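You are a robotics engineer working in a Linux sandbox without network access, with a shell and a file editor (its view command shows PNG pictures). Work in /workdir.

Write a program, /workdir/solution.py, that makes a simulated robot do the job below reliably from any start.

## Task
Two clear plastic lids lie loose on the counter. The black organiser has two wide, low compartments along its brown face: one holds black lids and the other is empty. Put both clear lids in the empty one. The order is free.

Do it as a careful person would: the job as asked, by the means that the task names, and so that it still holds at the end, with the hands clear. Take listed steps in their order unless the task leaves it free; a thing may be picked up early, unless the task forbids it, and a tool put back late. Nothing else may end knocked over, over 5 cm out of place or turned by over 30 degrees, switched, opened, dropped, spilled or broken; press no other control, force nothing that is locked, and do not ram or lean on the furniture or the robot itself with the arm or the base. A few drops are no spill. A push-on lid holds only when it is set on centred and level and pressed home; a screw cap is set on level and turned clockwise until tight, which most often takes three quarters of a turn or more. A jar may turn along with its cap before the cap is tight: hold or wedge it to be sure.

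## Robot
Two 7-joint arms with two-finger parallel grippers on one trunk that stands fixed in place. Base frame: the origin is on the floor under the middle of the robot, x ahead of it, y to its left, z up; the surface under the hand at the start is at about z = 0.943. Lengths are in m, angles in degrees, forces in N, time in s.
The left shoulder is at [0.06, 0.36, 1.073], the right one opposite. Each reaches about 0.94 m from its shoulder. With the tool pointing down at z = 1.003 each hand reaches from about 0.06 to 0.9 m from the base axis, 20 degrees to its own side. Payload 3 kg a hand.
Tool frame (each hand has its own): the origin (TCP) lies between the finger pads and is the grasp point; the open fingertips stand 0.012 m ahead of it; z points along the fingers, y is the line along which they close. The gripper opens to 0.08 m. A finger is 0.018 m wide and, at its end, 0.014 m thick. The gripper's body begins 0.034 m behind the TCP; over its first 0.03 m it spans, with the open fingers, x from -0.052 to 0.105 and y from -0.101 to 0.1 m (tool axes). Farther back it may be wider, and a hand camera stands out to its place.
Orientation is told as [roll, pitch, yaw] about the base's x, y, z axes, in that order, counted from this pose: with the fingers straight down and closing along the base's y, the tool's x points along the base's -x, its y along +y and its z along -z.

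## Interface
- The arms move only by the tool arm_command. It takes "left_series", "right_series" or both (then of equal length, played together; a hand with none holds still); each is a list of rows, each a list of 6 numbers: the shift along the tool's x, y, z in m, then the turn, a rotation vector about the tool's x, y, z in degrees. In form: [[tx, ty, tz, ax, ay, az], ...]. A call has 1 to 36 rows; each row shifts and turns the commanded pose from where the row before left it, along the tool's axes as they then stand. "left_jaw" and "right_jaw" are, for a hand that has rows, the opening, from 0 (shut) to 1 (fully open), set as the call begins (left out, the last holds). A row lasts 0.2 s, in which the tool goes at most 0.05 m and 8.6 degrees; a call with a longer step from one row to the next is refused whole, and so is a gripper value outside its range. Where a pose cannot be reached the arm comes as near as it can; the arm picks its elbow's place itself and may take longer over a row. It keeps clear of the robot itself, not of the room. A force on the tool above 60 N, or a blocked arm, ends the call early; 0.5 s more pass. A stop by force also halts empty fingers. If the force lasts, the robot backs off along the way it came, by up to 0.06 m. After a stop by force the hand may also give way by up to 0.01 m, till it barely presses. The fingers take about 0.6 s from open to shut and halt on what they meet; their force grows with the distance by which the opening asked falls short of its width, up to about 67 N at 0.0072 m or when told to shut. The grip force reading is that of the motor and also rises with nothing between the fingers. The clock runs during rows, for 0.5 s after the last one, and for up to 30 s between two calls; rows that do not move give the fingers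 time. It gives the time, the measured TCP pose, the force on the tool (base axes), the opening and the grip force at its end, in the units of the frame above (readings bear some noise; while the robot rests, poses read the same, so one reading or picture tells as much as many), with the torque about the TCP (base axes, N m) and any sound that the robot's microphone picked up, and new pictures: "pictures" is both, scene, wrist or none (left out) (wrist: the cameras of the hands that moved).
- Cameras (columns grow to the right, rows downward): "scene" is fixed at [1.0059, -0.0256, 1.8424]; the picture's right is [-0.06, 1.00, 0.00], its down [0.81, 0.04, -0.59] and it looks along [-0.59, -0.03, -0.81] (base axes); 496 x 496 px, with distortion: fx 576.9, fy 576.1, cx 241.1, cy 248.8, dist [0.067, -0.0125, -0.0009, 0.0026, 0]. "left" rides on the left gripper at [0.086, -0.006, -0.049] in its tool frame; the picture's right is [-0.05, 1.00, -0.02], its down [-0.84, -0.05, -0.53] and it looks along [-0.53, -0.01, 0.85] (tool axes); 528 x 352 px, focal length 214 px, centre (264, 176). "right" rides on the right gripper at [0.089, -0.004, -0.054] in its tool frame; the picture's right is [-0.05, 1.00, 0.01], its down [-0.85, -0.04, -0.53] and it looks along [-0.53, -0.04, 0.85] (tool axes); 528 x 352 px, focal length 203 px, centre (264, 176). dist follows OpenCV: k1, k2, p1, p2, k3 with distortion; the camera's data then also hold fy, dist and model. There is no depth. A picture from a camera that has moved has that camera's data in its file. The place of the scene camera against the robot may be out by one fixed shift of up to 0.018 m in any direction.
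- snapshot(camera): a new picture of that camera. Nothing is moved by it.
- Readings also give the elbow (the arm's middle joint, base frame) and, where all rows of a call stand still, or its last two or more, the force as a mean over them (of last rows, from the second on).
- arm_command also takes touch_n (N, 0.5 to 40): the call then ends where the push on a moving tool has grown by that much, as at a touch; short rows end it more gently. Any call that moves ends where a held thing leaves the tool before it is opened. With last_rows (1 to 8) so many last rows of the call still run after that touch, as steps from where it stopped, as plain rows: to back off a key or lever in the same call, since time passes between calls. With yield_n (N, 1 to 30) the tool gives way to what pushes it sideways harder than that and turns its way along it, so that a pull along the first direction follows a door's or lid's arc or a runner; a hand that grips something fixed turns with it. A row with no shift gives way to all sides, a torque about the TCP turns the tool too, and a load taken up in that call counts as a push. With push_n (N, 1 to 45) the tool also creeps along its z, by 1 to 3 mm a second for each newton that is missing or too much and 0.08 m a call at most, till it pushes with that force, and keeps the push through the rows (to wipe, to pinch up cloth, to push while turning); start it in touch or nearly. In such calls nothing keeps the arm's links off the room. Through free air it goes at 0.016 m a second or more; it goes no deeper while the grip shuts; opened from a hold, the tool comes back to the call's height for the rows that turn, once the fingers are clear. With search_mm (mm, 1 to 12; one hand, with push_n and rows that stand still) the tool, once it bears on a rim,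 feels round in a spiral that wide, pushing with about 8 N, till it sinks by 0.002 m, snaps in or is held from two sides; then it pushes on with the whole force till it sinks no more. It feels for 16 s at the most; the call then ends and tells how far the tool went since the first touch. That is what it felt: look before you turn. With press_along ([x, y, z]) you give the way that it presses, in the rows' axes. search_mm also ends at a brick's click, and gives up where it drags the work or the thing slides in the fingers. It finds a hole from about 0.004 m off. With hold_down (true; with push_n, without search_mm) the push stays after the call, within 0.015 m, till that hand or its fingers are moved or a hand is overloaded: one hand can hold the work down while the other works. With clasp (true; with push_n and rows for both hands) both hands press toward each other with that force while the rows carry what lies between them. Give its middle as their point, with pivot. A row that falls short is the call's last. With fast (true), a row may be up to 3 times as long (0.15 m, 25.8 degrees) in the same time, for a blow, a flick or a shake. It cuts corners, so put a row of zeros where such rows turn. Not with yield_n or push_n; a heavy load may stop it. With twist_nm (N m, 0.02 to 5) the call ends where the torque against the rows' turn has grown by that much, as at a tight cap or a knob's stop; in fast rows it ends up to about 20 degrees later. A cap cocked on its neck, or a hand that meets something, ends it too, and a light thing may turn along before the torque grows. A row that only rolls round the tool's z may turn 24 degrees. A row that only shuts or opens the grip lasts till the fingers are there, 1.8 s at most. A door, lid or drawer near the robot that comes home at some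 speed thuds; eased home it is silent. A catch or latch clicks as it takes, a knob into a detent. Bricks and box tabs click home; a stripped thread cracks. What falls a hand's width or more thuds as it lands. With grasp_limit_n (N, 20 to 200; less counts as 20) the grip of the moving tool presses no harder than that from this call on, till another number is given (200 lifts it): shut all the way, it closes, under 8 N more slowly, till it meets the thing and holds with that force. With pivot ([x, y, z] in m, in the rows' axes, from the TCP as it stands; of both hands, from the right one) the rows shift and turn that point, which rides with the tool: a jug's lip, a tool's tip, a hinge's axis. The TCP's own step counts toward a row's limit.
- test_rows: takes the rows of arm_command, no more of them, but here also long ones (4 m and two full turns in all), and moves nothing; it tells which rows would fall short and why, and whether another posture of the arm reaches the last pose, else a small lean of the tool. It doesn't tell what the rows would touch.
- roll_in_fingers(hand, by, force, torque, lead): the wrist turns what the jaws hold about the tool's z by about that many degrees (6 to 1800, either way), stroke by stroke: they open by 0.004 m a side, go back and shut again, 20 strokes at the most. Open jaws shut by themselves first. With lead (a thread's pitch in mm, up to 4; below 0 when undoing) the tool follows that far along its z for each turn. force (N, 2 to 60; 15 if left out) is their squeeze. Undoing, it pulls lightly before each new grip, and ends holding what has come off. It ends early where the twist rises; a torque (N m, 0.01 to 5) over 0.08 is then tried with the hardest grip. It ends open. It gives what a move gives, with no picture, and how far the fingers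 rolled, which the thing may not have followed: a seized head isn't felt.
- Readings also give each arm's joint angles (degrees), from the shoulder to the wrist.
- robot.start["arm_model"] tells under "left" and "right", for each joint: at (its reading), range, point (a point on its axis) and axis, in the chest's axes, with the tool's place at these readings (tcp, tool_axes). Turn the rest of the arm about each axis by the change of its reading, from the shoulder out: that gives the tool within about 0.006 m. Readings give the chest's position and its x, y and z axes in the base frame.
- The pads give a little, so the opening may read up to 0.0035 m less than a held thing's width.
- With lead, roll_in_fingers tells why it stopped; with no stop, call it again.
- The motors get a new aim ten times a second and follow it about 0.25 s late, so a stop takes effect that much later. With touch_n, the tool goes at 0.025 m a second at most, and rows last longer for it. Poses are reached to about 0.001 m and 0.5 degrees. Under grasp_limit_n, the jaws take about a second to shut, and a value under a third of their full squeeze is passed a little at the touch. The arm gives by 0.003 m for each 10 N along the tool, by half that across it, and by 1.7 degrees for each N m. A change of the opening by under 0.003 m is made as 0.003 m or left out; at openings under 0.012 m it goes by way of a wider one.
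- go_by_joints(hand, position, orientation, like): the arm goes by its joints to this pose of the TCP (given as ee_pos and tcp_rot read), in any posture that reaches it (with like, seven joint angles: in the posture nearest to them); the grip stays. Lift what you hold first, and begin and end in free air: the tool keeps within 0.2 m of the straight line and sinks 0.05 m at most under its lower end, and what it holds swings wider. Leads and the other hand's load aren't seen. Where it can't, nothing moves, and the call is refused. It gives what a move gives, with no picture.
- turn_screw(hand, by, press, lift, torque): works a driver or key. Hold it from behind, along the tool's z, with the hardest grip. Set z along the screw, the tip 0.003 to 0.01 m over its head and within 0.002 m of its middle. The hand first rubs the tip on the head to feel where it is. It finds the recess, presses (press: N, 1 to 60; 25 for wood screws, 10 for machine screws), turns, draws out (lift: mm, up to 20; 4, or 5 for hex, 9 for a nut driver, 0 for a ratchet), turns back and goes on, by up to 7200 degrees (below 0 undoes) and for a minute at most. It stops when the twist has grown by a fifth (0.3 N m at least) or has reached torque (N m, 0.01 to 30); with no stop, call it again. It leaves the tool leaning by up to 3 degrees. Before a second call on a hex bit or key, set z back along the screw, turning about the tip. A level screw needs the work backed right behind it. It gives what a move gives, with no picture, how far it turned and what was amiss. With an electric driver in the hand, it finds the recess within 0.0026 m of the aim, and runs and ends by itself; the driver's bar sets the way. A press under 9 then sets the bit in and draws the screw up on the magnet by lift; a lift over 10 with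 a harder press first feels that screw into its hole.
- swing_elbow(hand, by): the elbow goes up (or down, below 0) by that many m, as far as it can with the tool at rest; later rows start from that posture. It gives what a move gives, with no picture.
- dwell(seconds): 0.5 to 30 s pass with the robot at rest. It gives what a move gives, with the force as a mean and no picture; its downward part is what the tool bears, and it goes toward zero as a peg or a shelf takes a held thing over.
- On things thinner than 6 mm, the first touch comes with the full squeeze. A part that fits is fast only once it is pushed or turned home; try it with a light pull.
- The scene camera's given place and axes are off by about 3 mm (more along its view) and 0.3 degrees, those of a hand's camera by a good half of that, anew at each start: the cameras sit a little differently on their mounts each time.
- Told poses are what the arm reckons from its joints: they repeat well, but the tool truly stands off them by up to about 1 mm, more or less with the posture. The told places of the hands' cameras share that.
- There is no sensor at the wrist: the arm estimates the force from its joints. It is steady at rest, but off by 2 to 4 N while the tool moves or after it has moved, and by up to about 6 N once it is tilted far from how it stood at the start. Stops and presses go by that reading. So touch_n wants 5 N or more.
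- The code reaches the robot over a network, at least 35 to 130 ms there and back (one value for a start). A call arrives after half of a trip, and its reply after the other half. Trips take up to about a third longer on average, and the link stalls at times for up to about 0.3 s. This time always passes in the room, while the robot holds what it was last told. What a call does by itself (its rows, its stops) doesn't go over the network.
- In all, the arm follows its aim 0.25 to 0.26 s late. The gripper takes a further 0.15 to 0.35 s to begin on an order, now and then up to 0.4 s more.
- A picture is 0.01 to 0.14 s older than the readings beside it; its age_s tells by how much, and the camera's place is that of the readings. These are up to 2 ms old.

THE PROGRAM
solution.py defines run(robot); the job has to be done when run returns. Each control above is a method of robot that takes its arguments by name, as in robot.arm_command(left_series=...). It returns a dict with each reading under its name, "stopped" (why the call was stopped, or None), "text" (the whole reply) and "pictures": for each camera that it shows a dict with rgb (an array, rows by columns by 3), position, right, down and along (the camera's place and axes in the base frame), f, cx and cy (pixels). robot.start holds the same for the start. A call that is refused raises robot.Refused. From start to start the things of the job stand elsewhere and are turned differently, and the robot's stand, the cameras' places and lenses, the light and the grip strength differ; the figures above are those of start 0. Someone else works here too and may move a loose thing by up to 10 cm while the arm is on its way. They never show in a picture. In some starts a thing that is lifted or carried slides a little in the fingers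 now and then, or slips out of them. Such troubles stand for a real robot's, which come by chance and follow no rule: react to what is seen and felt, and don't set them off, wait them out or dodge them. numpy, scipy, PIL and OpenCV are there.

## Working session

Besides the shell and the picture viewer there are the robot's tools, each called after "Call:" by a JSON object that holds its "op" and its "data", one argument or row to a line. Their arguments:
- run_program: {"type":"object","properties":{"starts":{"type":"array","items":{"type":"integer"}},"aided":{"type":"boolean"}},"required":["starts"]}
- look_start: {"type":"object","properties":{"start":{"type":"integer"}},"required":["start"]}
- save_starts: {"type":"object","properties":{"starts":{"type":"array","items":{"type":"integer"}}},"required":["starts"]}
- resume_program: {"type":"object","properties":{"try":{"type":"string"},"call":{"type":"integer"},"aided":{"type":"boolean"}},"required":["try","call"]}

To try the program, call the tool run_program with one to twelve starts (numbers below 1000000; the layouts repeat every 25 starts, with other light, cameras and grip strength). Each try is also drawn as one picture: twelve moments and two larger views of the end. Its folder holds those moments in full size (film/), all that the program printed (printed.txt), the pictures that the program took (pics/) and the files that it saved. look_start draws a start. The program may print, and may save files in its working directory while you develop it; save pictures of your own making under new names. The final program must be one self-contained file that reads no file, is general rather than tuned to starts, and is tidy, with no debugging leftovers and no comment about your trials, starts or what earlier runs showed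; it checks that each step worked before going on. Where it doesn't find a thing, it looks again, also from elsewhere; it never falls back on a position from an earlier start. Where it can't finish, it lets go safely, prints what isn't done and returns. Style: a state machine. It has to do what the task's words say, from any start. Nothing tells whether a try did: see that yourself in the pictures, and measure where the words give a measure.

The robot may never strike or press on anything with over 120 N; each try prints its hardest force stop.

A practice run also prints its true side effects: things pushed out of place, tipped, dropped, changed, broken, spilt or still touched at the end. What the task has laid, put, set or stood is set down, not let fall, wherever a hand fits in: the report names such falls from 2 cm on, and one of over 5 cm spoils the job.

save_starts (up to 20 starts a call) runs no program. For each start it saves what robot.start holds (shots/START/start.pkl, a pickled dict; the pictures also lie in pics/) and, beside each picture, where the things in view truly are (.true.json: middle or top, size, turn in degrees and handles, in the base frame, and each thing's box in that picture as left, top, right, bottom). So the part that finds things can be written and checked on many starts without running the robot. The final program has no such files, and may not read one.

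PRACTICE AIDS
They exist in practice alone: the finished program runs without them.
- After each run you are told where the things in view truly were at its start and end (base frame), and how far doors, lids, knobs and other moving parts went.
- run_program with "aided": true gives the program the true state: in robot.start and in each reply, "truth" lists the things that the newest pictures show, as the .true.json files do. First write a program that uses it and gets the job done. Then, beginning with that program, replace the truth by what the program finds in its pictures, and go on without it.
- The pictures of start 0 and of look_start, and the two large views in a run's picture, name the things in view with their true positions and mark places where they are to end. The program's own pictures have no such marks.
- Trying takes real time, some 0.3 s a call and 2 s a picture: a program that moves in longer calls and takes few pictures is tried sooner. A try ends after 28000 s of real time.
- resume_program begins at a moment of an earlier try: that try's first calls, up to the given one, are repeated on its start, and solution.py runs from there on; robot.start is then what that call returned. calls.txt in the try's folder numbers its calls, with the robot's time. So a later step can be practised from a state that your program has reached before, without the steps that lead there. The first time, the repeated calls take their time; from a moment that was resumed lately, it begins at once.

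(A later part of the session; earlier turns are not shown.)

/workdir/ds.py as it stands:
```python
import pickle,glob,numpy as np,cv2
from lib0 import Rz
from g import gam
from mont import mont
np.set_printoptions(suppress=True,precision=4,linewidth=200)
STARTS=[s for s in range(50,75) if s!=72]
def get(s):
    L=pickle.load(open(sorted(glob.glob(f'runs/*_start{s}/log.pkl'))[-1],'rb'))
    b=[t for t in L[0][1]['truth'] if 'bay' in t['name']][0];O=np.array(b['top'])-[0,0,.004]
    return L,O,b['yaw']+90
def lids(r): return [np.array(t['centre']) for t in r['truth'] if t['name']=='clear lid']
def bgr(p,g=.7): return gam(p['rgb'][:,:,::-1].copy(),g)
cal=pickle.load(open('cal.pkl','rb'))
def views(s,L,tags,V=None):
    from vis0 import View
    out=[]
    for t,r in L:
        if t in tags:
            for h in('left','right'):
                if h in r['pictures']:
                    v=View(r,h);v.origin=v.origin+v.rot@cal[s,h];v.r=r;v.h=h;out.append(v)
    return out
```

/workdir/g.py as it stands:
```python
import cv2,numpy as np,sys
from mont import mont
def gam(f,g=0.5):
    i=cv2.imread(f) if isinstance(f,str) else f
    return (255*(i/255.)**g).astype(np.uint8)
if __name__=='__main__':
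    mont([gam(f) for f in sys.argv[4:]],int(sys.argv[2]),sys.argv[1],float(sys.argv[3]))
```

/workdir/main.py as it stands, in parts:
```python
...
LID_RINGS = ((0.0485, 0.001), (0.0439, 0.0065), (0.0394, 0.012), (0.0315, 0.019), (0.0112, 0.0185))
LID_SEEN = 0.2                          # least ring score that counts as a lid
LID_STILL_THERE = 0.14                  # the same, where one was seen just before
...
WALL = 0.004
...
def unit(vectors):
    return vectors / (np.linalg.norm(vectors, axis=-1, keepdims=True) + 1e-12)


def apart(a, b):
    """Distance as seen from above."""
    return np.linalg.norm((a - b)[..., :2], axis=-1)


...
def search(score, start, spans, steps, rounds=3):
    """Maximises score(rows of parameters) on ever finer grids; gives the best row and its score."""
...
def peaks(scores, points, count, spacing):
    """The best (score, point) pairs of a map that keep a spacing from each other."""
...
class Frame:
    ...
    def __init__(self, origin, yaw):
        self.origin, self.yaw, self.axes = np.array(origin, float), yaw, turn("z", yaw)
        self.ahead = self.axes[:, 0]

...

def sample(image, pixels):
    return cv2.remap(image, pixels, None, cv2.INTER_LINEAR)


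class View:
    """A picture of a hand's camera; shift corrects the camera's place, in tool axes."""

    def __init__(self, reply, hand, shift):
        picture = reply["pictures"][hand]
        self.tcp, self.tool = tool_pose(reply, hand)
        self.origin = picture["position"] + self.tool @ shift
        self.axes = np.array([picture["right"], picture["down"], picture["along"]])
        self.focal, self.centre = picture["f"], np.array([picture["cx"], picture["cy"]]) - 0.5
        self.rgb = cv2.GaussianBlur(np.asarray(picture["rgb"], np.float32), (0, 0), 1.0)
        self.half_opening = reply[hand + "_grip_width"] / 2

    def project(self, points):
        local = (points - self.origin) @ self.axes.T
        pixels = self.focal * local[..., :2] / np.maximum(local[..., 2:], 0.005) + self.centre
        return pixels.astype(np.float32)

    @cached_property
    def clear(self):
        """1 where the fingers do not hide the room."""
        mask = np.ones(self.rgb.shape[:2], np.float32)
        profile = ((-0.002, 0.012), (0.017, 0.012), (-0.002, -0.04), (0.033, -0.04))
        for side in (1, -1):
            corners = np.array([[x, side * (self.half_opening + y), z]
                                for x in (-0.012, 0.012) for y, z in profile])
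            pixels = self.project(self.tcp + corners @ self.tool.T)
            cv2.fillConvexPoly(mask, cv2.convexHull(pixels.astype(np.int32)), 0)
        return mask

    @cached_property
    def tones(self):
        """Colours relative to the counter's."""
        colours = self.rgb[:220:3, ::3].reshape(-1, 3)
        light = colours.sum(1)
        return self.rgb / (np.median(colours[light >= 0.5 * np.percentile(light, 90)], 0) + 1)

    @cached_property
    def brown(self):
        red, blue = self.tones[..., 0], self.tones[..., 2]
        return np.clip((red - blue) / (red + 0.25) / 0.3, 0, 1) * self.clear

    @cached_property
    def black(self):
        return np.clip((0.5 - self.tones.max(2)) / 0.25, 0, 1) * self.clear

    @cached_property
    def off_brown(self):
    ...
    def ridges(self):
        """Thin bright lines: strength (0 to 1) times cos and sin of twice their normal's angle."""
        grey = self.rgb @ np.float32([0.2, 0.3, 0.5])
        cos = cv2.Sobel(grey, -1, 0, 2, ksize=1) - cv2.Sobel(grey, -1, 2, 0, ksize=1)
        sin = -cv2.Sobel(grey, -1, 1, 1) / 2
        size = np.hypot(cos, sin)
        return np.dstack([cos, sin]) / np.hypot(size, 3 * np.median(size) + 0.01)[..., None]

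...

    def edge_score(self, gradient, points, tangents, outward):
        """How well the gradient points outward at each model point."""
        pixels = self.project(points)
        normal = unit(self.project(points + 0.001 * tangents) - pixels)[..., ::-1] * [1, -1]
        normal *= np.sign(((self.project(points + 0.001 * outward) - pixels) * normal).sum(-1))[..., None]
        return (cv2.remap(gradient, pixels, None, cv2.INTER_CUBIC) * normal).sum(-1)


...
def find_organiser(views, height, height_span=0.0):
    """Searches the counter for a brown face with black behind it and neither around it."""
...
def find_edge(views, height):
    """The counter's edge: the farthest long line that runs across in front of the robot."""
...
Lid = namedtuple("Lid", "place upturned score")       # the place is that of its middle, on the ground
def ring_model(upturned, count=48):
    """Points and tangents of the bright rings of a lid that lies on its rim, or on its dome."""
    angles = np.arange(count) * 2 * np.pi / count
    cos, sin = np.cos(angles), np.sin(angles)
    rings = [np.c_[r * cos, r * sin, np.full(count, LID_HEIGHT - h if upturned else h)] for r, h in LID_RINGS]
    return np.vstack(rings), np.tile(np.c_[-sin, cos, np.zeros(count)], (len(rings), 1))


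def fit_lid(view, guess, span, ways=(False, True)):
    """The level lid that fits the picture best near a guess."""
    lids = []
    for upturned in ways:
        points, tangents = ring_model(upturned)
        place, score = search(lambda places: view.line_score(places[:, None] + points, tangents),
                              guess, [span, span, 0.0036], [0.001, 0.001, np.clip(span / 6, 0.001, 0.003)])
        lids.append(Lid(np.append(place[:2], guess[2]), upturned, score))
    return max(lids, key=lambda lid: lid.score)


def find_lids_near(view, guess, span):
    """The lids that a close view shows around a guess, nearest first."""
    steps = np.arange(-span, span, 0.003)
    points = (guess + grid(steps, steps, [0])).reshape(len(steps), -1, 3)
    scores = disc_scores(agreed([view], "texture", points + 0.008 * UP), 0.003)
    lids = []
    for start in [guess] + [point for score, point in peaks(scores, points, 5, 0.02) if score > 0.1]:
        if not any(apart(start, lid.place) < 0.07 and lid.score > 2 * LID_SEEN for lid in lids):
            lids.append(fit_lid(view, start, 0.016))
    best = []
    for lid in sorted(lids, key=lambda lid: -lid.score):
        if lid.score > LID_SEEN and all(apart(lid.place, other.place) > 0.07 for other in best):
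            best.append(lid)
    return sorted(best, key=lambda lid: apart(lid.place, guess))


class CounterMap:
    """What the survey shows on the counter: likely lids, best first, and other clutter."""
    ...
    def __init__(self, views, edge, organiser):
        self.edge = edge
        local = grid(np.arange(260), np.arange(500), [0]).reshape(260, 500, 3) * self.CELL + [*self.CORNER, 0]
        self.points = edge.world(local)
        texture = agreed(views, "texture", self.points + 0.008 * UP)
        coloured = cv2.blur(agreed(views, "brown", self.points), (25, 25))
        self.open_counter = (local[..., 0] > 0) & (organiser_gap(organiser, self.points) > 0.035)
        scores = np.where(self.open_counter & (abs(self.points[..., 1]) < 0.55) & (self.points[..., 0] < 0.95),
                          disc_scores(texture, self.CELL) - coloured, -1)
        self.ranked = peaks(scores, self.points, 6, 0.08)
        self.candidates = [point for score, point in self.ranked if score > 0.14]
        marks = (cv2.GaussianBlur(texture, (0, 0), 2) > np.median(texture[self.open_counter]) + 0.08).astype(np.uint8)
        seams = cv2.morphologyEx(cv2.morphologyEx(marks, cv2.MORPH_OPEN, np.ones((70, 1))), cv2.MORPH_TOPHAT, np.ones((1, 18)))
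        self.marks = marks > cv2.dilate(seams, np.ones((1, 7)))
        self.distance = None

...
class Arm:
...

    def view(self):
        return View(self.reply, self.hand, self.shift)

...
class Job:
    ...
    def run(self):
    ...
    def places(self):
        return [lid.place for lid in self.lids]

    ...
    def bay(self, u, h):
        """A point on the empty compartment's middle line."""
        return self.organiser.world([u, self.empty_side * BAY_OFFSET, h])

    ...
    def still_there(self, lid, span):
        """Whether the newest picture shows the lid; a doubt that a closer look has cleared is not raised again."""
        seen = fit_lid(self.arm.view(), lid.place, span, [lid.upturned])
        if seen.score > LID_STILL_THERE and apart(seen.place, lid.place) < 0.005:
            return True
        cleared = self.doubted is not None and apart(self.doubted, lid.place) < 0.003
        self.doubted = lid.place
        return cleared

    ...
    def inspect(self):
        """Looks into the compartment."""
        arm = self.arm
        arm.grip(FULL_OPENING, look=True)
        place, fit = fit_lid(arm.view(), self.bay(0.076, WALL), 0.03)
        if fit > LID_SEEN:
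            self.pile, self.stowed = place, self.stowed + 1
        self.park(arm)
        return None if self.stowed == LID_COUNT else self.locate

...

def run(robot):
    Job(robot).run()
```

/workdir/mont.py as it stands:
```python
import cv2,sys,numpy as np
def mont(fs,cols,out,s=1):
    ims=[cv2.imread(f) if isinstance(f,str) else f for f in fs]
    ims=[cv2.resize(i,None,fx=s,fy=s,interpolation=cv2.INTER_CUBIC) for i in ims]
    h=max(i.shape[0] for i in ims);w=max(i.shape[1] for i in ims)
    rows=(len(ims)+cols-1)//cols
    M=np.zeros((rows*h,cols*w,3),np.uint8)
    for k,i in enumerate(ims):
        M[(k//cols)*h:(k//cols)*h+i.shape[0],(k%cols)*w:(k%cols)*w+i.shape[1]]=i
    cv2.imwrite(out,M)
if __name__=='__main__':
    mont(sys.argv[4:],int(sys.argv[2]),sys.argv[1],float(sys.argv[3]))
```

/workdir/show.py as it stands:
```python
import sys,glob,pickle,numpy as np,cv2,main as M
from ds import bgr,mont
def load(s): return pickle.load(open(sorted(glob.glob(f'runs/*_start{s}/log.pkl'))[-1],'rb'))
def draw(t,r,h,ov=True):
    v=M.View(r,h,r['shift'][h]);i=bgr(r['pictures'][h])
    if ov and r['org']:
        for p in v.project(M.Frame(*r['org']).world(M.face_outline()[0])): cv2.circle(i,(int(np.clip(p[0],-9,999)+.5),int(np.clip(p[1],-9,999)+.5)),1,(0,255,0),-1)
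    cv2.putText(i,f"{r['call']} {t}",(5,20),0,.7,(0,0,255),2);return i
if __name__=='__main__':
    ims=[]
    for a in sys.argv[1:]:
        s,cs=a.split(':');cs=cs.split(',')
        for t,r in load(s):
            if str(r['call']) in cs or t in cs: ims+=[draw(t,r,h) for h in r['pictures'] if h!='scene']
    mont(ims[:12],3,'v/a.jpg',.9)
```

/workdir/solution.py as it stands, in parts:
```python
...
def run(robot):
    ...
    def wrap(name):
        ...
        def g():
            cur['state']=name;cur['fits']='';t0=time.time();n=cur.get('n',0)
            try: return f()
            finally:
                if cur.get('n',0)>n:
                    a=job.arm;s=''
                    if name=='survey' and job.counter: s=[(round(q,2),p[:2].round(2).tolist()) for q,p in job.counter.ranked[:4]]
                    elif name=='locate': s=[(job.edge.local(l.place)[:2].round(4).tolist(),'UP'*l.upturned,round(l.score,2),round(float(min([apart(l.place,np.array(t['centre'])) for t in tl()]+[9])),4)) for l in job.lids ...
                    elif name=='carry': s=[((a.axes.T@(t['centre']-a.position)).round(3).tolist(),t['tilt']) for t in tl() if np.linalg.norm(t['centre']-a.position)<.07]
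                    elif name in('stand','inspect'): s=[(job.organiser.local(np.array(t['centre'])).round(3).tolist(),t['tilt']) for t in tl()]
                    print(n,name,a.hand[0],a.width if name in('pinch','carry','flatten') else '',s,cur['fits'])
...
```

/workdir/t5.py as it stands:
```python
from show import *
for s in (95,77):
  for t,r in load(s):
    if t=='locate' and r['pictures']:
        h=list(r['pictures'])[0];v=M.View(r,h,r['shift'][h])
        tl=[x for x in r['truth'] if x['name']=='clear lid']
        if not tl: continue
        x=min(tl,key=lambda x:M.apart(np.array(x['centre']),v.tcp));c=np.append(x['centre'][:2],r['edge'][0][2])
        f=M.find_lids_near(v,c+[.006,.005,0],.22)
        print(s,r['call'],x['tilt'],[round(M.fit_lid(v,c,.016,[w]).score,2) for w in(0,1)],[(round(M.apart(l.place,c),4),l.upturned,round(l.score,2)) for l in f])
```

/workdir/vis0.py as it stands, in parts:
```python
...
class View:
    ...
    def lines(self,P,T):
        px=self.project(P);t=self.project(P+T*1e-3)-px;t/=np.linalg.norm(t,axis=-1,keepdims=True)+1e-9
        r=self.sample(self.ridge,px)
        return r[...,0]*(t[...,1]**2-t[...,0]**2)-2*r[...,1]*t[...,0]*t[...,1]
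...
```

View /workdir/v/a.jpg

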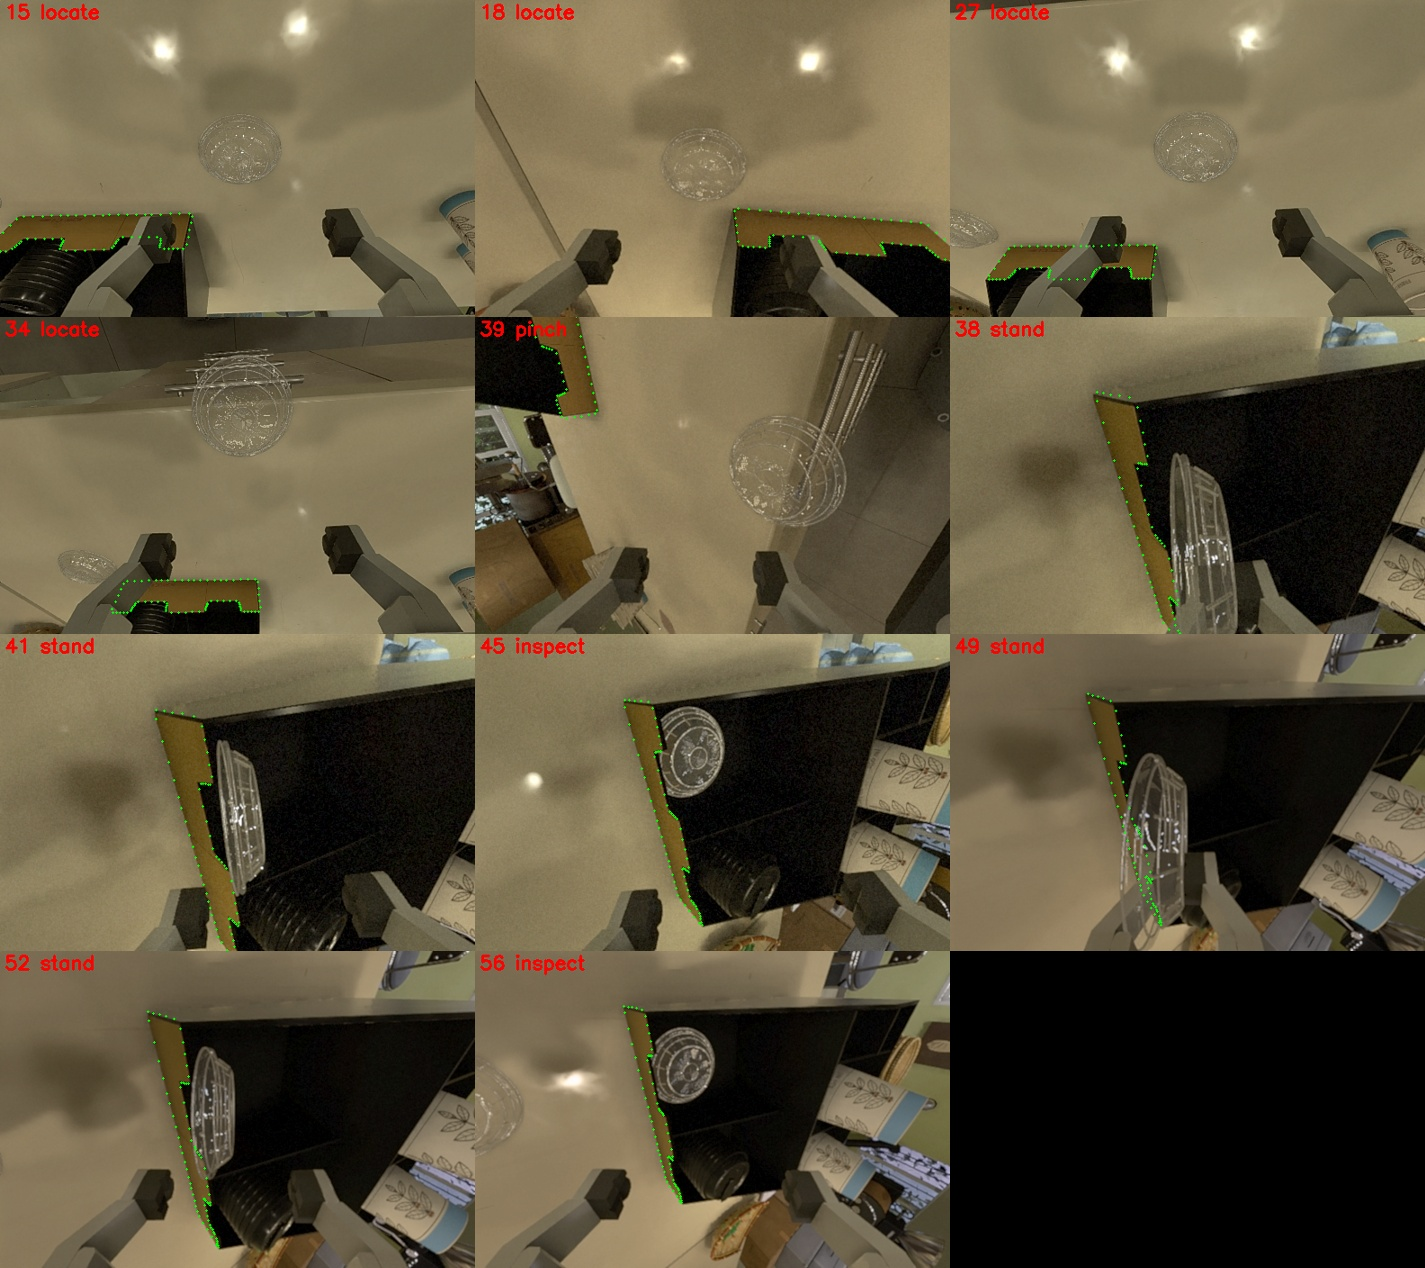

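```bash
cd /workdir && cat > t6.py <<'EOF'
from show import *
import ds
np.set_printoptions(suppress=True,precision=2,linewidth=200)
D=[]
for s in (77,95,100,101,103,104):
  n=0
  for t,r in load(s):
    if t=='locate' and r['pictures'] and n<5 and (s,r['call'])!=(77,20):
        h=list(r['pictures'])[0]
        x=min([x for x in r['truth'] if x['name']=='clear lid'],key=lambda x:M.apart(np.array(x['centre']),np.array(r[h+'_ee_pos'])))
        if x['tilt']==0: D.append((s,r,h,r['shift'][h],np.append(x['centre'][:2],r['edge'][0][2])));n+=1
for s in ds.STARTS:
    L,O,yaw=ds.get(s)
    for t,r in L:
        if t=='over':
            h=list(r['pictures'])[0];c=min(ds.lids(r),key=lambda c:np.linalg.norm(c-r[h+'_ee_pos']));c[2]=O[2]+.0005
            D.append((s,r,h,ds.cal[s,h],c))
def ridges(v,w,mode):
    grey=v.rgb@np.float32(w)
    cos = cv2.Sobel(grey, -1, 0, 2, ksize=1) - cv2.Sobel(grey, -1, 2, 0, ksize=1)
    sin = -cv2.Sobel(grey, -1, 1, 1) / 2
    size = np.hypot(cos, sin)
    return np.dstack([cos, sin]) / np.hypot(size, mode * np.median(size) + 0.01)[..., None]
print(len(D))
for w,m in (([.2,.3,.5],3),([0,.2,.8],3),([0,0,1],3),([-.2,0,1],3),([-.3,-.2,1],3)):
    R=[]
    for s,r,h,sh,c in D:
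        v=M.View(r,h,sh);v.ridges=ridges(v,w,m)
        R.append([M.fit_lid(v,c,.004,[0]).score,M.fit_lid(v,c+[0,.02,0],.008,[0]).score])
    R=np.array(R);i=np.argsort(R[:,0])[:6]
    print(w,m,R[i,0],[D[k][0] for k in i],np.median(R[:,0]).round(2),'false',R[:,1].max().round(2),R[[d[0]==100 for d in D],0])
EOF
python3 t6.py
```

```text
73
[0.2, 0.3, 0.5] 3 [0.18 0.26 0.26 0.27 0.29 0.3 ] [60, 100, 64, 73, 100, 59] 0.48 false 0.17 [0.3  0.29 0.26 0.48]
[0, 0.2, 0.8] 3 [0.23 0.3  0.3  0.32 0.32 0.33] [60, 64, 73, 77, 63, 100] 0.52 false 0.16 [0.35 0.33 0.33 0.51]
[0, 0, 1] 3 [0.25 0.32 0.32 0.33 0.33 0.35] [60, 73, 64, 63, 77, 100] 0.53 false 0.16 [0.38 0.35 0.36 0.52]
[-0.2, 0, 1] 3 [0.29 0.34 0.35 0.35 0.35 0.37] [60, 73, 63, 64, 77, 59] 0.55 false 0.15 [0.42 0.38 0.41 0.54]
[-0.3, -0.2, 1] 3 [0.36 0.37 0.39 0.39 0.42 0.42] [60, 63, 77, 73, 59, 64] 0.6 false 0.14 [0.51 0.43 0.51 0.58]
```

```bash
cd /workdir && python3 - <<'EOF'
s=open('t6.py').read()
s=s.replace("grey=v.rgb@np.float32(w)","grey=v.rgb@np.float32(w) if len(w)==3 else (100*v.tones@np.float32(w[:3])).astype(np.float32)")
s=s.replace("(([.2,.3,.5],3),([0,.2,.8],3),([0,0,1],3),([-.2,0,1],3),([-.3,-.2,1],3))","(([-.5,0,1],3),([-.5,-.1,1],3),([-.5,-.25,1],3),([-.7,0,1],3),([-.6,-.4,1],3),([-.35,0,1,0],3),([-.5,0,1,0],3),([-.7,0,1,0],3))")
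open('t6.py','w').write(s)
EOF
python3 t6.py
```

```text
73
[-0.5, 0, 1] 3 [0.37 0.38 0.39 0.4  0.42 0.43] [60, 63, 77, 73, 59, 64] 0.61 false 0.15 [0.53 0.44 0.53 0.59]
[-0.5, -0.1, 1] 3 [0.39 0.4  0.41 0.42 0.44 0.46] [63, 60, 77, 73, 59, 77] 0.63 false 0.14 [0.57 0.47 0.58 0.61]
[-0.5, -0.25, 1] 3 [0.4  0.44 0.45 0.46 0.47 0.47] [63, 77, 60, 59, 73, 77] 0.65 false 0.13 [0.65 0.5  0.66 0.66]
[-0.7, 0, 1] 3 [0.4  0.43 0.45 0.45 0.45 0.46] [63, 77, 60, 59, 73, 77] 0.64 false 0.13 [0.63 0.49 0.64 0.64]
[-0.6, -0.4, 1] 3 [0.26 0.28 0.31 0.36 0.36 0.41] [104, 77, 63, 101, 77, 59] 0.55 false 0.15 [0.73 0.42 0.74 0.46]
[-0.35, 0, 1, 0] 3 [0.29 0.34 0.35 0.35 0.35 0.37] [60, 73, 63, 77, 64, 59] 0.55 false 0.15 [0.42 0.37 0.42 0.54]
[-0.5, 0, 1, 0] 3 [0.31 0.35 0.36 0.36 0.37 0.38] [60, 73, 63, 77, 64, 59] 0.56 false 0.15 [0.45 0.39 0.44 0.55]
[-0.7, 0, 1, 0] 3 [0.33 0.37 0.37 0.38 0.4  0.41] [60, 63, 73, 77, 59, 64] 0.59 false 0.15 [0.49 0.41 0.49 0.57]
```

```bash
cd /workdir && python3 - <<'EOF'
s=open('t6.py').read()
s=s.replace("(([-.5,0,1],3),([-.5,-.1,1],3),([-.5,-.25,1],3),([-.7,0,1],3),([-.6,-.4,1],3),([-.35,0,1,0],3),([-.5,0,1,0],3),([-.7,0,1,0],3))","(([-1,0,1,0],3),([-1.2,0,1,0],3),([-.6,-.5,1,0],3),([-.4,-.3,1],3))")
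open('t6.py','w').write(s)
s=open('main.py').read()
s=s.replace("grey = self.rgb @ np.float32([0.2, 0.3, 0.5])","grey = self.rgb @ np.float32(self.tint)")
s=s.replace('''    def __init__(self, reply, hand, shift):
        picture = reply["pictures"][hand]
''','''    def __init__(self, reply, hand, shift, tint=LID_ON_COUNTER):
        picture, self.tint = reply["pictures"][hand], tint
''')
s=s.replace('''LID_SEEN = 0.2 ''','''LID_ON_COUNTER = (-0.45, -0.25, 1)      # colour weights that bring out a lid against its background
LID_ON_BLACK = (0.3, 0.4, 0.3)
LID_SEEN = 0.2 ''')
s=s.replace('''    def view(self):
        return View(self.reply, self.hand, self.shift)''','''    def view(self, tint=LID_ON_COUNTER):
        return View(self.reply, self.hand, self.shift, tint)''')
open('main.py','w').write(s)
EOF
python3 t6.py
cat > t7.py <<'EOF'
from show import *
import ds
np.set_printoptions(suppress=True,precision=2,linewidth=250)
S=[]
for s in ds.STARTS:
    L,O,yaw=ds.get(s);S.append((s,[r for t,r in L if t in('far','near')],{h:ds.cal[s,h] for h in M.SIDE}))
for s in (77,95,100,101,103,104):
    L=load(s);S.append((s,[r for t,r in L[:3]],L[5][1]['shift']))
R={}
for s,rs,sh in S:
    V=lambda w:[M.View(r,h,sh[h],w) for r in rs for h in M.SIDE]
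    v=V(M.LID_ON_BLACK);org=M.find_organiser(v[:2],.943,.024);edge=M.find_edge(v[2:4],org.origin[2]);tr=ds.lids(rs[0])+ds.lids(rs[1])
    for w in((.2,.3,.5),(-.3,-.2,1),M.LID_ON_COUNTER):
        cm=M.CounterMap(V(w),edge,org)
        ok=[min(M.apart(p,t) for t in tr)<.02 for _,p in cm.ranked]
        R.setdefault(w,[]).append([min([q for (q,p),o in zip(cm.ranked,ok) if o]) if sum(ok)==2 else 0,max(q for (q,p),o in zip(cm.ranked,ok) if not o)])
for w in R: print(w);print(np.array(R[w]).T)
EOF
python3 t7.py; python3 t5.py | sed 's/np.float64//g' | awk 'NR%3==0'
```

```text
73
[-1, 0, 1, 0] 3 [0.38 0.4  0.41 0.41 0.43 0.45] [60, 63, 73, 77, 59, 100] 0.63 false 0.14 [0.57 0.45 0.57 0.61]
[-1.2, 0, 1, 0] 3 [0.41 0.42 0.44 0.44 0.45 0.46] [63, 60, 77, 59, 73, 77] 0.64 false 0.14 [0.64 0.48 0.65 0.64]
[-0.6, -0.5, 1, 0] 3 [0.4  0.4  0.43 0.44 0.44 0.46] [63, 60, 77, 59, 73, 100] 0.63 false 0.14 [0.6  0.46 0.61 0.63]
[-0.4, -0.3, 1] 3 [0.4  0.43 0.43 0.45 0.45 0.47] [63, 77, 60, 73, 59, 77] 0.64 false 0.13 [0.61 0.48 0.62 0.63]
(0.2, 0.3, 0.5)
[[0.44 0.44 0.54 0.43 0.52 0.53 0.45 0.48 0.64 0.22 0.32 0.44 0.4  0.35 0.44 0.46 0.6  0.57 0.47 0.39 0.62 0.45 0.36 0.29 0.33 0.51 0.3  0.4  0.54 0.43]
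 [0.16 0.15 0.29 0.18 0.23 0.26 0.31 0.22 0.35 0.24 0.17 0.25 0.25 0.26 0.23 0.33 0.43 0.2  0.36 0.26 0.21 0.51 0.19 0.18 0.18 0.09 0.24 0.12 0.32 0.25]]
(-0.3, -0.2, 1)
[[0.39 0.38 0.48 0.37 0.45 0.46 0.39 0.42 0.61 0.18 0.27 0.39 0.35 0.28 0.39 0.4  0.54 0.52 0.42 0.36 0.56 0.42 0.3  0.25 0.26 0.44 0.22 0.33 0.5  0.36]
 [0.14 0.09 0.2  0.11 0.14 0.19 0.23 0.19 0.29 0.2  0.17 0.18 0.19 0.19 0.18 0.25 0.39 0.14 0.3  0.2  0.17 0.47 0.15 0.13 0.1  0.06 0.18 0.05 0.24 0.16]]
(-0.45, -0.25, 1)
[[0.29 0.3  0.39 0.3  0.34 0.38 0.33 0.33 0.54 0.13 0.21 0.31 0.29 0.2  0.32 0.32 0.43 0.45 0.34 0.29 0.5  0.35 0.24 0.21 0.19 0.34 0.15 0.25 0.43 0.27]
 [0.12 0.1  0.19 0.09 0.14 0.14 0.18 0.14 0.22 0.16 0.14 0.15 0.16 0.14 0.24 0.19 0.33 0.14 0.27 0.15 0.14 0.41 0.13 0.09 0.09 0.04 0.16 0.07 0.18 0.17]]
95 23 0 [0.68, 0.16] [((0.0005), False, 0.68)]
95 49 180 [0.22, 0.46] [((0.0009), True, 0.46)]
95 58 180 [0.22, 0.47] [((0.001), True, 0.47)]
95 67 180 [0.23, 0.51] [((0.001), True, 0.51)]
95 76 180 [0.19, 0.45] [((0.0005), True, 0.45)]
95 85 180 [0.21, 0.47] [((0.0009), True, 0.47)]
95 94 180 [0.2, 0.52] [((0.0008), True, 0.52)]
95 103 180 [0.22, 0.48] [((0.0008), True, 0.48)]
95 112 180 [0.23, 0.48] [((0.0008), True, 0.48)]
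95 122 0 [0.64, 0.13] [((0.0011), False, 0.64)]
95 156 180 [0.14, 0.61] [((0.0013), True, 0.61), ((0.1584), True, 0.51)]
95 161 180 [0.14, 0.61] [((0.0013), True, 0.61), ((0.1591), True, 0.52)]
95 168 180 [0.26, 0.46] [((0.0007), True, 0.46), ((0.159), True, 0.55)]
95 175 180 [0.25, 0.46] [((0.0006), True, 0.46), ((0.1595), True, 0.5)]
77 21 0 [0.51, 0.12] [((0.0013), False, 0.51)]
77 45 0 [0.64, 0.12] [((0.0014), False, 0.64)]
77 57 0 [0.53, 0.1] [((0.0015), False, 0.53)]
77 97 0 [0.59, 0.11] [((0.0011), False, 0.59)]
77 116 0 [0.63, 0.1] [((0.0015), False, 0.63)]
```

```bash
cd /workdir && python3 - <<'EOF'
s=open('main.py').read()
def rep(a,b,n=1):
    global s
    assert s.count(a)==n,(s.count(a),a)
    s=s.replace(a,b)
def between(a,b,new):
    global s
    i=s.index(a);j=s.index(b,i)
    s=s[:i]+new+s[j:]
rep('''    def __init__(self, reply, hand, shift, tint=LID_ON_COUNTER):
        picture, self.tint = reply["pictures"][hand], tint
''','''    def __init__(self, reply, hand, shift):
        picture = reply["pictures"][hand]
''')
rep('''LID_ON_COUNTER = (-0.45, -0.25, 1)      # colour weights that bring out a lid against its background
LID_ON_BLACK = (0.3, 0.4, 0.3)
''','')
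rep('''    def view(self, tint=LID_ON_COUNTER):
        return View(self.reply, self.hand, self.shift, tint)''','''    def view(self):
        return View(self.reply, self.hand, self.shift)''')
between('    @cached_property\n    def ridges','    def edge_score','''    @cached_property
    def bright_lines(self):
        return ridges(self.rgb @ np.float32([0.2, 0.3, 0.5]))

    @cached_property
    def pale_lines(self):
        """Lines that are less yellow than their surroundings, as clear plastic is on the counter."""
        return ridges(self.rgb @ np.float32([-0.45, -0.25, 1]))

    @cached_property
    def texture(self):
        return cv2.GaussianBlur((self.bright_lines ** 2).sum(2), (0, 0), 1.5)

    def line_score(self, lines, points, tangents):
        """How well each row of model points follows the lines."""
        pixels = self.project(points)
        tx, ty = np.moveaxis(unit(self.project(points + 0.001 * tangents) - pixels), -1, 0)
        ridge, seen = sample(lines, pixels), sample(self.clear, pixels)
        match = ridge[..., 0] * (ty * ty - tx * tx) - 2 * ridge[..., 1] * tx * ty
        return (match * seen).mean(1) / np.maximum(seen.mean(1), 0.65)

''')
rep('''def sample(image, pixels):''','''def ridges(image):
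    """Thin bright lines: strength (0 to 1) times cos and sin of twice their normal's angle."""
    cos = cv2.Sobel(image, -1, 0, 2, ksize=1) - cv2.Sobel(image, -1, 2, 0, ksize=1)
    sin = -cv2.Sobel(image, -1, 1, 1) / 2
    size = np.hypot(cos, sin)
    return np.dstack([cos, sin]) / np.hypot(size, 3 * np.median(size) + 0.01)[..., None]


def sample(image, pixels):''')
rep("view.line_score(places[:, None] + points, tangents)","view.line_score(view.pale_lines, places[:, None] + points, tangents)")
open('main.py','w').write(s)
EOF
cat > t7.py <<'EOF'
from show import *
import ds
np.set_printoptions(suppress=True,precision=2,linewidth=250)
S=[];ims=[]
for s in ds.STARTS:
    L,O,yaw=ds.get(s);S.append((s,[r for t,r in L if t in('far','near')],{h:ds.cal[s,h] for h in M.SIDE}))
for s in (77,95,100,101,103,104):
    L=load(s);S.append((s,[r for t,r in L[:3]],L[5][1]['shift']))
for s,rs,sh in S:
    v=[M.View(r,h,sh[h]) for r in rs for h in M.SIDE]
    org=M.find_organiser(v[:2],.943,.024);edge=M.find_edge(v[2:4],org.origin[2]);tr=ds.lids(rs[0])+ds.lids(rs[1])
    cm=M.CounterMap(v,edge,org);o=[]
    for q,p in cm.ranked:
        if q>.14:
            near=sorted(v,key=lambda x:M.apart(x.origin,p))[:3];pts,tg=M.ring_model(False)
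            _,sc=M.search(lambda pl:np.mean([x.line_score(x.pale_lines,pl[:,None]+pts,tg) for x in near],0),p,[.01,.01,.003],[.002,.002,.003],2)
            ok=min(M.apart(p,t) for t in tr)<.02
            o.append(f"{'T' if ok else 'F'+str(p[:2])} {q:.2f}/{sc:.2f}")
    print(s,' '.join(o))
EOF
python3 t7.py
```

```text
50 T 0.47/0.27 T 0.44/0.26 F[0.88 0.55] 0.16/0.03 F[ 0.34 -0.28] 0.16/0.02 F[0.73 0.47] 0.15/0.03
51 T 0.62/0.52 T 0.44/0.42 F[0.82 0.53] 0.15/0.01
52 T 0.57/0.41 T 0.54/0.38 F[0.86 0.54] 0.29/0.03 F[0.73 0.55] 0.24/0.03
53 T 0.50/0.43 T 0.43/0.41 F[0.35 0.29] 0.18/0.02 F[ 0.35 -0.26] 0.15/0.02
54 T 0.53/0.45 T 0.52/0.47 F[0.71 0.53] 0.23/0.03 F[ 0.67 -0.55] 0.15/0.04
55 T 0.53/0.51 T 0.53/0.09 F[0.71 0.42] 0.26/0.02 F[0.85 0.49] 0.24/0.01 F[ 0.33 -0.27] 0.23/0.04 F[ 0.95 -0.52] 0.21/0.06
56 T 0.51/0.41 T 0.45/0.38 F[0.33 0.31] 0.31/0.03 F[ 0.68 -0.44] 0.16/0.04
57 T 0.50/0.37 T 0.48/0.23 F[0.31 0.32] 0.22/0.02
58 T 0.64/0.58 T 0.64/0.48 F[0.32 0.3 ] 0.35/0.03 F[0.58 0.55] 0.24/0.04 F[ 0.36 -0.25] 0.22/0.02 F[ 0.7  -0.54] 0.16/0.03
59 F[ 0.59 -0.49] 0.24/0.04 T 0.22/0.39 T 0.22/0.20 F[ 0.48 -0.55] 0.19/0.04 F[0.33 0.3 ] 0.18/0.01 F[ 0.36 -0.25] 0.16/0.02
60 T 0.37/0.51 T 0.32/0.35 F[ 0.61 -0.43] 0.17/0.04
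61 T 0.58/0.47 T 0.44/0.46 F[0.88 0.55] 0.25/0.02 F[0.73 0.52] 0.25/0.03 F[0.83 0.48] 0.18/0.02
62 T 0.45/0.43 T 0.40/0.42 F[0.34 0.29] 0.25/0.01
63 T 0.44/0.29 T 0.35/0.24 F[ 0.36 -0.25] 0.26/0.00 F[ 0.95 -0.1 ] 0.23/0.05
64 T 0.48/0.47 T 0.44/0.46 F[0.89 0.54] 0.23/0.04 F[0.74 0.46] 0.20/0.02 F[ 0.35 -0.26] 0.18/0.02
65 T 0.55/0.44 T 0.46/0.43 F[0.66 0.52] 0.33/0.03 F[0.35 0.31] 0.22/0.02
66 T 0.66/0.47 T 0.60/0.34 F[ 0.35 -0.26] 0.43/0.01 F[0.33 0.3 ] 0.41/0.02 F[0.69 0.47] 0.23/0.04 F[ 0.61 -0.55] 0.19/0.06
67 T 0.61/0.47 T 0.57/0.50 F[0.69 0.55] 0.20/0.02 F[ 0.68 -0.47] 0.14/0.04
68 T 0.48/0.53 T 0.47/0.46 F[0.77 0.49] 0.36/0.03 F[0.89 0.49] 0.23/0.02
69 T 0.40/0.44 T 0.39/0.32 F[ 0.95 -0.42] 0.26/0.09 F[0.33 0.29] 0.24/0.02
70 T 0.67/0.58 T 0.62/0.33 F[0.91 0.17] 0.21/0.05 F[ 0.65 -0.45] 0.18/0.05
71 F[ 0.35 -0.25] 0.51/0.02 T 0.46/0.52 T 0.45/0.51 F[ 0.6 -0.5] 0.26/0.04 F[ 0.95 -0.44] 0.24/0.06
73 T 0.42/0.44 T 0.36/0.46 F[0.33 0.3 ] 0.19/0.01 F[0.7  0.55] 0.16/0.01
74 T 0.30/0.41 T 0.29/0.28 F[0.35 0.31] 0.18/0.02
77 T 0.36/0.31 T 0.33/0.41 F[0.86 0.53] 0.18/0.04
95 T 0.52/0.37 T 0.51/0.30
100 T 0.35/0.36 T 0.30/0.28 F[0.87 0.55] 0.24/0.05 F[0.73 0.47] 0.22/0.04
101 T 0.51/0.42 T 0.40/0.44
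103 T 0.64/0.55 T 0.54/0.49 F[0.35 0.28] 0.32/0.01 F[0.67 0.55] 0.24/0.04
104 T 0.47/0.46 T 0.43/0.48 F[0.69 0.53] 0.25/0.04
```

```bash
cd /workdir && python3 - <<'EOF'
s=open('t7.py').read()
s=s.replace("if q>.14","if q>.08").replace("_,sc=M.search(lambda pl:np.mean([x.line_score(x.pale_lines,pl[:,None]+pts,tg) for x in near],0),p,[.01,.01,.003],[.002,.002,.003],2)","sc=max(M.fit_lid(x,p,.009).score for x in near)")
s=s.replace("""o.append(f"{'T' if ok else 'F'+str(p[:2])} {q:.2f}/{sc:.2f}")""","ims.append((ok,sc,q,s,p[:2]))").replace("    print(s,' '.join(o))\n","")
s+='''
for x in sorted([x for x in ims if x[0]])[:6]+sorted([x for x in ims if not x[0]])[-8:]: print(x[0],round(x[1],2),round(x[2],2),x[3],x[4])
'''
s=s.replace("for s,rs,sh in S:","L=load(95);sv=[r for t,r in L if t=='survey'];S+=[(95,sv[i:i+3],L[5][1]['shift']) for i in range(3,len(sv),3)]\nfor s,rs,sh in S:")
open('t7.py','w').write(s)
EOF
time python3 t7.py
```

```text
True 0.25 0.46 95 [ 0.34 -0.23]
True 0.26 0.45 95 [ 0.38 -0.2 ]
True 0.27 0.53 55 [0.38 0.07]
True 0.31 0.22 59 [0.63 0.26]
True 0.38 0.3 100 [ 0.57 -0.23]
True 0.4 0.32 60 [0.46 0.26]
False 0.21 0.26 69 [ 0.95 -0.42]
False 0.22 0.36 68 [0.77 0.49]
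False 0.23 0.24 58 [0.58 0.55]
False 0.23 0.15 50 [0.73 0.47]
False 0.23 0.23 64 [0.89 0.54]
False 0.24 0.22 100 [0.73 0.47]
False 0.25 0.24 71 [ 0.95 -0.44]
False 0.28 0.21 55 [ 0.95 -0.52]
real	1m27.570s
user	1m28.697s
sys	0m2.347s
```

```bash
cd /workdir && python3 - <<'EOF'
s=open('main.py').read()
def rep(a,b,n=1):
    global s
    assert s.count(a)==n,(s.count(a),a)
    s=s.replace(a,b)
def between(a,b,new):
    global s
    i=s.index(a);j=s.index(b,i)
    s=s[:i]+new+s[j:]
between('def fit_lid(','def find_lids_near','''def fit_lid(views, guess, span, ways=(False, True), layer="pale_lines"):
    """The level lid that fits the pictures best near a guess."""
    def fit(upturned):
        points, tangents = ring_model(upturned)
        place, score = search(
            lambda places: np.mean([view.line_score(layer, places[:, None] + points, tangents) for view in views], 0),
            guess, [span, span, 0.0036], [step, step, np.clip(span / 6, step, 0.003)])
        return Lid(np.append(place[:2], guess[2]), upturned, score)

    step = 0.001 if min(np.linalg.norm(view.origin - guess) for view in views) < 0.3 else 0.002
    return max(map(fit, ways), key=lambda lid: lid.score)


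''')
rep("def line_score(self, lines, points, tangents):","def line_score(self, layer, points, tangents):")
rep("follows the lines.","follows the lines of a layer.")
rep("sample(lines, pixels)","sample(getattr(self, layer), pixels)")
rep("fit_lid(view, start, 0.016)","fit_lid([view], start, 0.016)")
rep("fit_lid(self.arm.view(), lid.place","fit_lid([self.arm.view()], lid.place")
rep('''        self.ranked = peaks(scores, self.points, 6, 0.08)
        self.candidates = [point for score, point in self.ranked if score > 0.14]
''','''        ranked = [(fit_lid(sorted(views, key=lambda view: apart(view.origin, point))[:3], point, 0.01).score + 0.3 * score, point)
                  for score, point in peaks(scores, self.points, 7, 0.08) if score > 0.1]
        self.candidates = [point for score, point in sorted(ranked, key=lambda entry: -entry[0]) if score > 0.19]
''')
rep('''        place, fit = fit_lid(arm.view(), self.bay(0.076, WALL), 0.03)
        if fit > LID_SEEN:
            self.pile, self.stowed = place, self.stowed + 1
''','''        lid = fit_lid([arm.view()], self.bay(0.076, WALL), 0.03, layer="bright_lines")
        if lid.score > LID_SEEN:
            self.pile, self.stowed = lid.place, self.stowed + 1
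''')
rep("LID_SEEN = 0.2 ","LID_SEEN = 0.24")
open('main.py','w').write(s)
d=open('dev.txt').read()
d=d.replace("s=[(round(q,2),p[:2].round(2).tolist()) for q,p in job.counter.ranked[:4]]","s=[p[:2].round(2).tolist() for p in job.counter.candidates]")
# print only to a file; the tool shows just a digest
d=d.replace("def run(robot):\n","def run(robot):\n    out=open('trace.txt','w');import builtins\n    def print(*a): builtins.print(*a,file=out,flush=True)\n",1)
open('dev.txt','w').write(d)
EOF
cat main.py dev.txt > solution.py && python3 -c "import solution"
cat > t8.py <<'EOF'
from show import *
L=load(100);rs=[r for t,r in L[:3]];sh=L[5][1]['shift']
v=[M.View(r,h,sh[h]) for r in rs for h in M.SIDE]
org=M.find_organiser(v[:2],.943,.024);edge=M.find_edge(v[2:4],org.origin[2]);import time;t=time.time();print(M.CounterMap(v,edge,org).candidates,time.time()-t)
EOF
python3 t8.py
```

```text
[array([0.5679, 0.1613, 0.9419]), array([ 0.5655, -0.231 ,  0.9419]), array([0.7331, 0.4716, 0.9419])] 0.6903579235076904
```

Call:
{"op": "run_program", "data": {
  "starts": [105,106,107,108,109,110],
  "aided": true
}}

```text
start 105: the program ran to its end; ended at 216 s after 86 calls; force stops 0; side effects: none; picture: runs/015_start105/film.png
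truly, at the start (base frame, m): clear lid middle [0.527, -0.186, 0.954], turned -31.0 degrees; organiser front left bay top [0.692, -0.029, 0.948], turned -92.0 degrees; clear lid middle [0.38, 0.078, 0.954], turned -90.0 degrees; black lid middle [0.674, -0.172, 1.037], turned -115.0 degrees; black lid middle [0.674, -0.172, 1.029], turned 99.0 degrees; black lid middle [0.674, -0.171, 1.021], turned -2.0 degrees; black lid middle [0.674, -0.171, 1.013], turned 144.0 degrees
truly, at the end (base frame, m): clear lid middle [0.675, -0.028, 0.966], turned -25.0 degrees; organiser front left bay top [0.692, -0.029, 0.948], turned -92.0 degrees; clear lid middle [0.685, -0.027, 0.958], turned -87.0 degrees; clear plastic cup middle [0.48, -0.634, 0.997], turned -71.0 degrees; clear plastic cup middle [0.583, -0.564, 0.997], turned -80.0 degrees
truly, parts that move: top counter chest drawer slides from 0 (shut) to 475 (open) mm: 0 at the start, 0 to 0 on the way, 0 at the end; second counter chest drawer slides from 0 (shut) to 475 (open) mm: 0 at the start, 0 to 0 on the way, 0 at the end
Done: both clear lids lie in the compartment that was empty.

start 106: the program ran to its end; ended at 250 s after 101 calls; force stops 0; side effects: none; picture: runs/015_start106/film.png
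truly, at the start (base frame, m): clear lid middle [0.553, -0.22, 0.95], turned 52.0 degrees; organiser front left bay top [0.873, 0.114, 0.944], turned -105.0 degrees; clear lid middle [0.562, 0.147, 0.95], turned 83.0 degrees
truly, at the end (base frame, m): clear lid middle [0.868, 0.12, 0.954], turned 39.0 degrees; organiser front left bay top [0.873, 0.114, 0.944], turned -105.0 degrees; clear lid middle [0.851, 0.123, 0.981], turned 63.0 degrees; clear plastic cup middle [0.503, -0.547, 0.993], turned 17.0 degrees; lid middle [0.65, -0.704, 1.15], turned -46.0 degrees
truly, parts that move: top counter chest drawer slides from 0 (shut) to 475 (open) mm: 0 at the start, 0 to 0 on the way, 0 at the end; second counter chest drawer slides from 0 (shut) to 475 (open) mm: 0 at the start, 0 to 0 on the way, 0 at the end
flatten: the left hand fell short
Not done: 1 of 2 clear lids not seen lying in the compartment.

start 107: the program ran to its end; ended at 215 s after 88 calls; force stops 0; side effects: none; picture: runs/015_start107/film.png
truly, at the start (base frame, m): clear lid middle [0.505, -0.051, 0.947], turned -23.0 degrees; organiser front left bay top [0.671, 0.092, 0.941], turned -80.0 degrees; clear lid middle [0.508, 0.309, 0.947], turned -131.0 degrees; black lid middle [0.685, -0.051, 1.03], turned -102.0 degrees; black lid middle [0.685, -0.051, 1.022], turned 111.0 degrees; black lid middle [0.684, -0.051, 1.014], turned 10.0 degrees; black lid middle [0.684, -0.051, 1.006], turned 157.0 degrees; black lid middle [0.684, -0.05, 0.998], turned -12.0 degrees; black lid middle [0.684, -0.05, 0.99], turned 21.0 degrees; black lid middle [0.684, -0.05, 0.982], turned 100.0 degrees; black lid middle [0.684, -0.05, 0.974], turned -69.0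 degrees; paper cup middle [0.82, -0.025, 1.108], turned 2.0 degrees; black lid middle [0.684, -0.05, 0.966], turned -125.0 degrees; black lid middle [0.684, -0.05, 0.958], turned -1.0 degrees; black lid middle [0.684, -0.05, 0.95], turned -102.0 degrees; paper cup middle [0.801, 0.078, 1.108], turned -177.0 degrees
truly, at the end (base frame, m): clear lid middle [0.655, 0.089, 0.96], turned -16.0 degrees; organiser front left bay top [0.671, 0.092, 0.941], turned -80.0 degrees; clear lid middle [0.666, 0.099, 0.951], turned -157.0 degrees; clear plastic cup middle [0.552, -0.561, 0.99], turned -41.0 degrees; lid middle [0.711, -0.683, 1.147], turned -84.0 degrees; clear plastic cup middle [0.695, -0.416, 0.99], turned -47.0 degrees
truly, parts that move: top counter chest drawer slides from 0 (shut) to 475 (open) mm: 0 at the start, 0 to 0 on the way, 0 at the end; second counter chest drawer slides from 0 (shut) to 475 (open) mm: 0 at the start, 0 to 0 on the way, 0 at the end
Done: both clear lids lie in the compartment that was empty.

start 108: the program ran to its end; ended at 225 s after 91 calls; force stops 0; side effects: none; picture: runs/015_start108/film.png
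truly, at the start (base frame, m): clear lid middle [0.559, -0.036, 0.943], turned -68.0 degrees; organiser front left bay top [0.821, 0.2, 0.938], turned -90.0 degrees; clear lid middle [0.647, 0.149, 0.943], turned -40.0 degrees
truly, at the end (base frame, m): clear lid middle [0.809, 0.2, 0.947], turned -67.0 degrees; organiser front left bay top [0.821, 0.2, 0.938], turned -90.0 degrees; clear lid middle [0.809, 0.2, 0.953], turned -53.0 degrees; paper cup middle [0.573, 0.546, 0.98], turned -123.0 degrees; clear plastic cup middle [0.507, -0.666, 0.987], turned -55.0 degrees; clear plastic cup middle [0.676, -0.498, 0.987], turned -85.0 degrees
truly, parts that move: top counter chest drawer slides from 0 (shut) to 475 (open) mm: 0 at the start, 0 to 0 on the way, 0 at the end; second counter chest drawer slides from 0 (shut) to 475 (open) mm: 0 at the start, 0 to 0 on the way, 0 at the end
Done: both clear lids lie in the compartment that was empty.

start 109: the program ran to its end; ended at 256 s after 97 calls; force stops 0; side effects: none; picture: runs/015_start109/film.png
truly, at the start (base frame, m): clear lid middle [0.621, 0.143, 0.941], turned 1.0 degrees; organiser front left bay top [0.855, 0.127, 0.936], turned -108.0 degrees; clear lid middle [0.623, 0.261, 0.941], turned -162.0 degrees
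truly, at the end (base frame, m): clear lid middle [0.843, 0.129, 0.945], turned 7.0 degrees; organiser front left bay top [0.855, 0.127, 0.936], turned -108.0 degrees; clear lid middle [0.843, 0.134, 0.953], turned 177.0 degrees; clear plastic cup middle [0.478, -0.54, 0.984], turned -57.0 degrees; clear plastic cup middle [0.578, -0.486, 0.984], turned -64.0 degrees; lid middle [0.645, -0.723, 1.142], turned -89.0 degrees
truly, parts that move: second counter chest drawer slides from 0 (shut) to 475 (open) mm: 0 at the start, 0 to 0 on the way, 0 at the end; top counter chest drawer slides from 0 (shut) to 475 (open) mm: 0 at the start, 0 to 0 on the way, 0 at the end
flatten: the left hand fell short
Not done: 1 of 2 clear lids not seen lying in the compartment.

start 110: the program ran to its end; ended at 218 s after 86 calls; force stops 0; side effects: none; picture: runs/015_start110/film.png
truly, at the start (base frame, m): clear lid middle [0.568, -0.024, 0.947], turned 136.0 degrees; organiser front left bay top [0.733, 0.076, 0.941], turned -73.0 degrees; clear lid middle [0.46, 0.257, 0.947], turned 81.0 degrees; black lid middle [0.765, -0.065, 1.03], turned -95.0 degrees; black lid middle [0.765, -0.065, 1.022], turned 119.0 degrees; black lid middle [0.765, -0.064, 1.014], turned 18.0 degrees; black lid middle [0.765, -0.064, 1.006], turned 164.0 degrees; black lid middle [0.765, -0.064, 0.998], turned -5.0 degrees; black lid middle [0.765, -0.064, 0.99], turned 29.0 degrees; black lid middle [0.765, -0.064, 0.982], turned 107.0 degrees; black lid middle [0.765, -0.063, 0.974], turned -61.0 degrees; black lid middle [0.764, -0.063, 0.966], turned -118.0 degrees; paper cup middle [0.896, -0.022, 1.109], turned 9.0 degrees; black lid middle [0.764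, -0.063, 0.959], turned 6.0 degrees; paper cup middle [0.865, 0.078, 1.109], turned -170.0 degrees
truly, at the end (base frame, m): clear lid middle [0.714, 0.071, 0.951], turned 142.0 degrees; clear lid middle [0.722, 0.071, 0.958], turned 99.0 degrees; clear plastic cup middle [0.474, -0.59, 0.99], turned -56.0 degrees; clear plastic cup middle [0.6, -0.423, 0.99], turned -90.0 degrees; clear plastic cup middle [0.649, -0.607, 0.99], turned -1.0 degrees
truly, parts that move: second counter chest drawer slides from 0 (shut) to 475 (open) mm: 0 at the start, 0 to 0 on the way, 0 at the end; top counter chest drawer slides from 0 (shut) to 475 (open) mm: 0 at the start, 0 to 0 on the way, 0 at the end
Done: both clear lids lie in the compartment that was empty.
```

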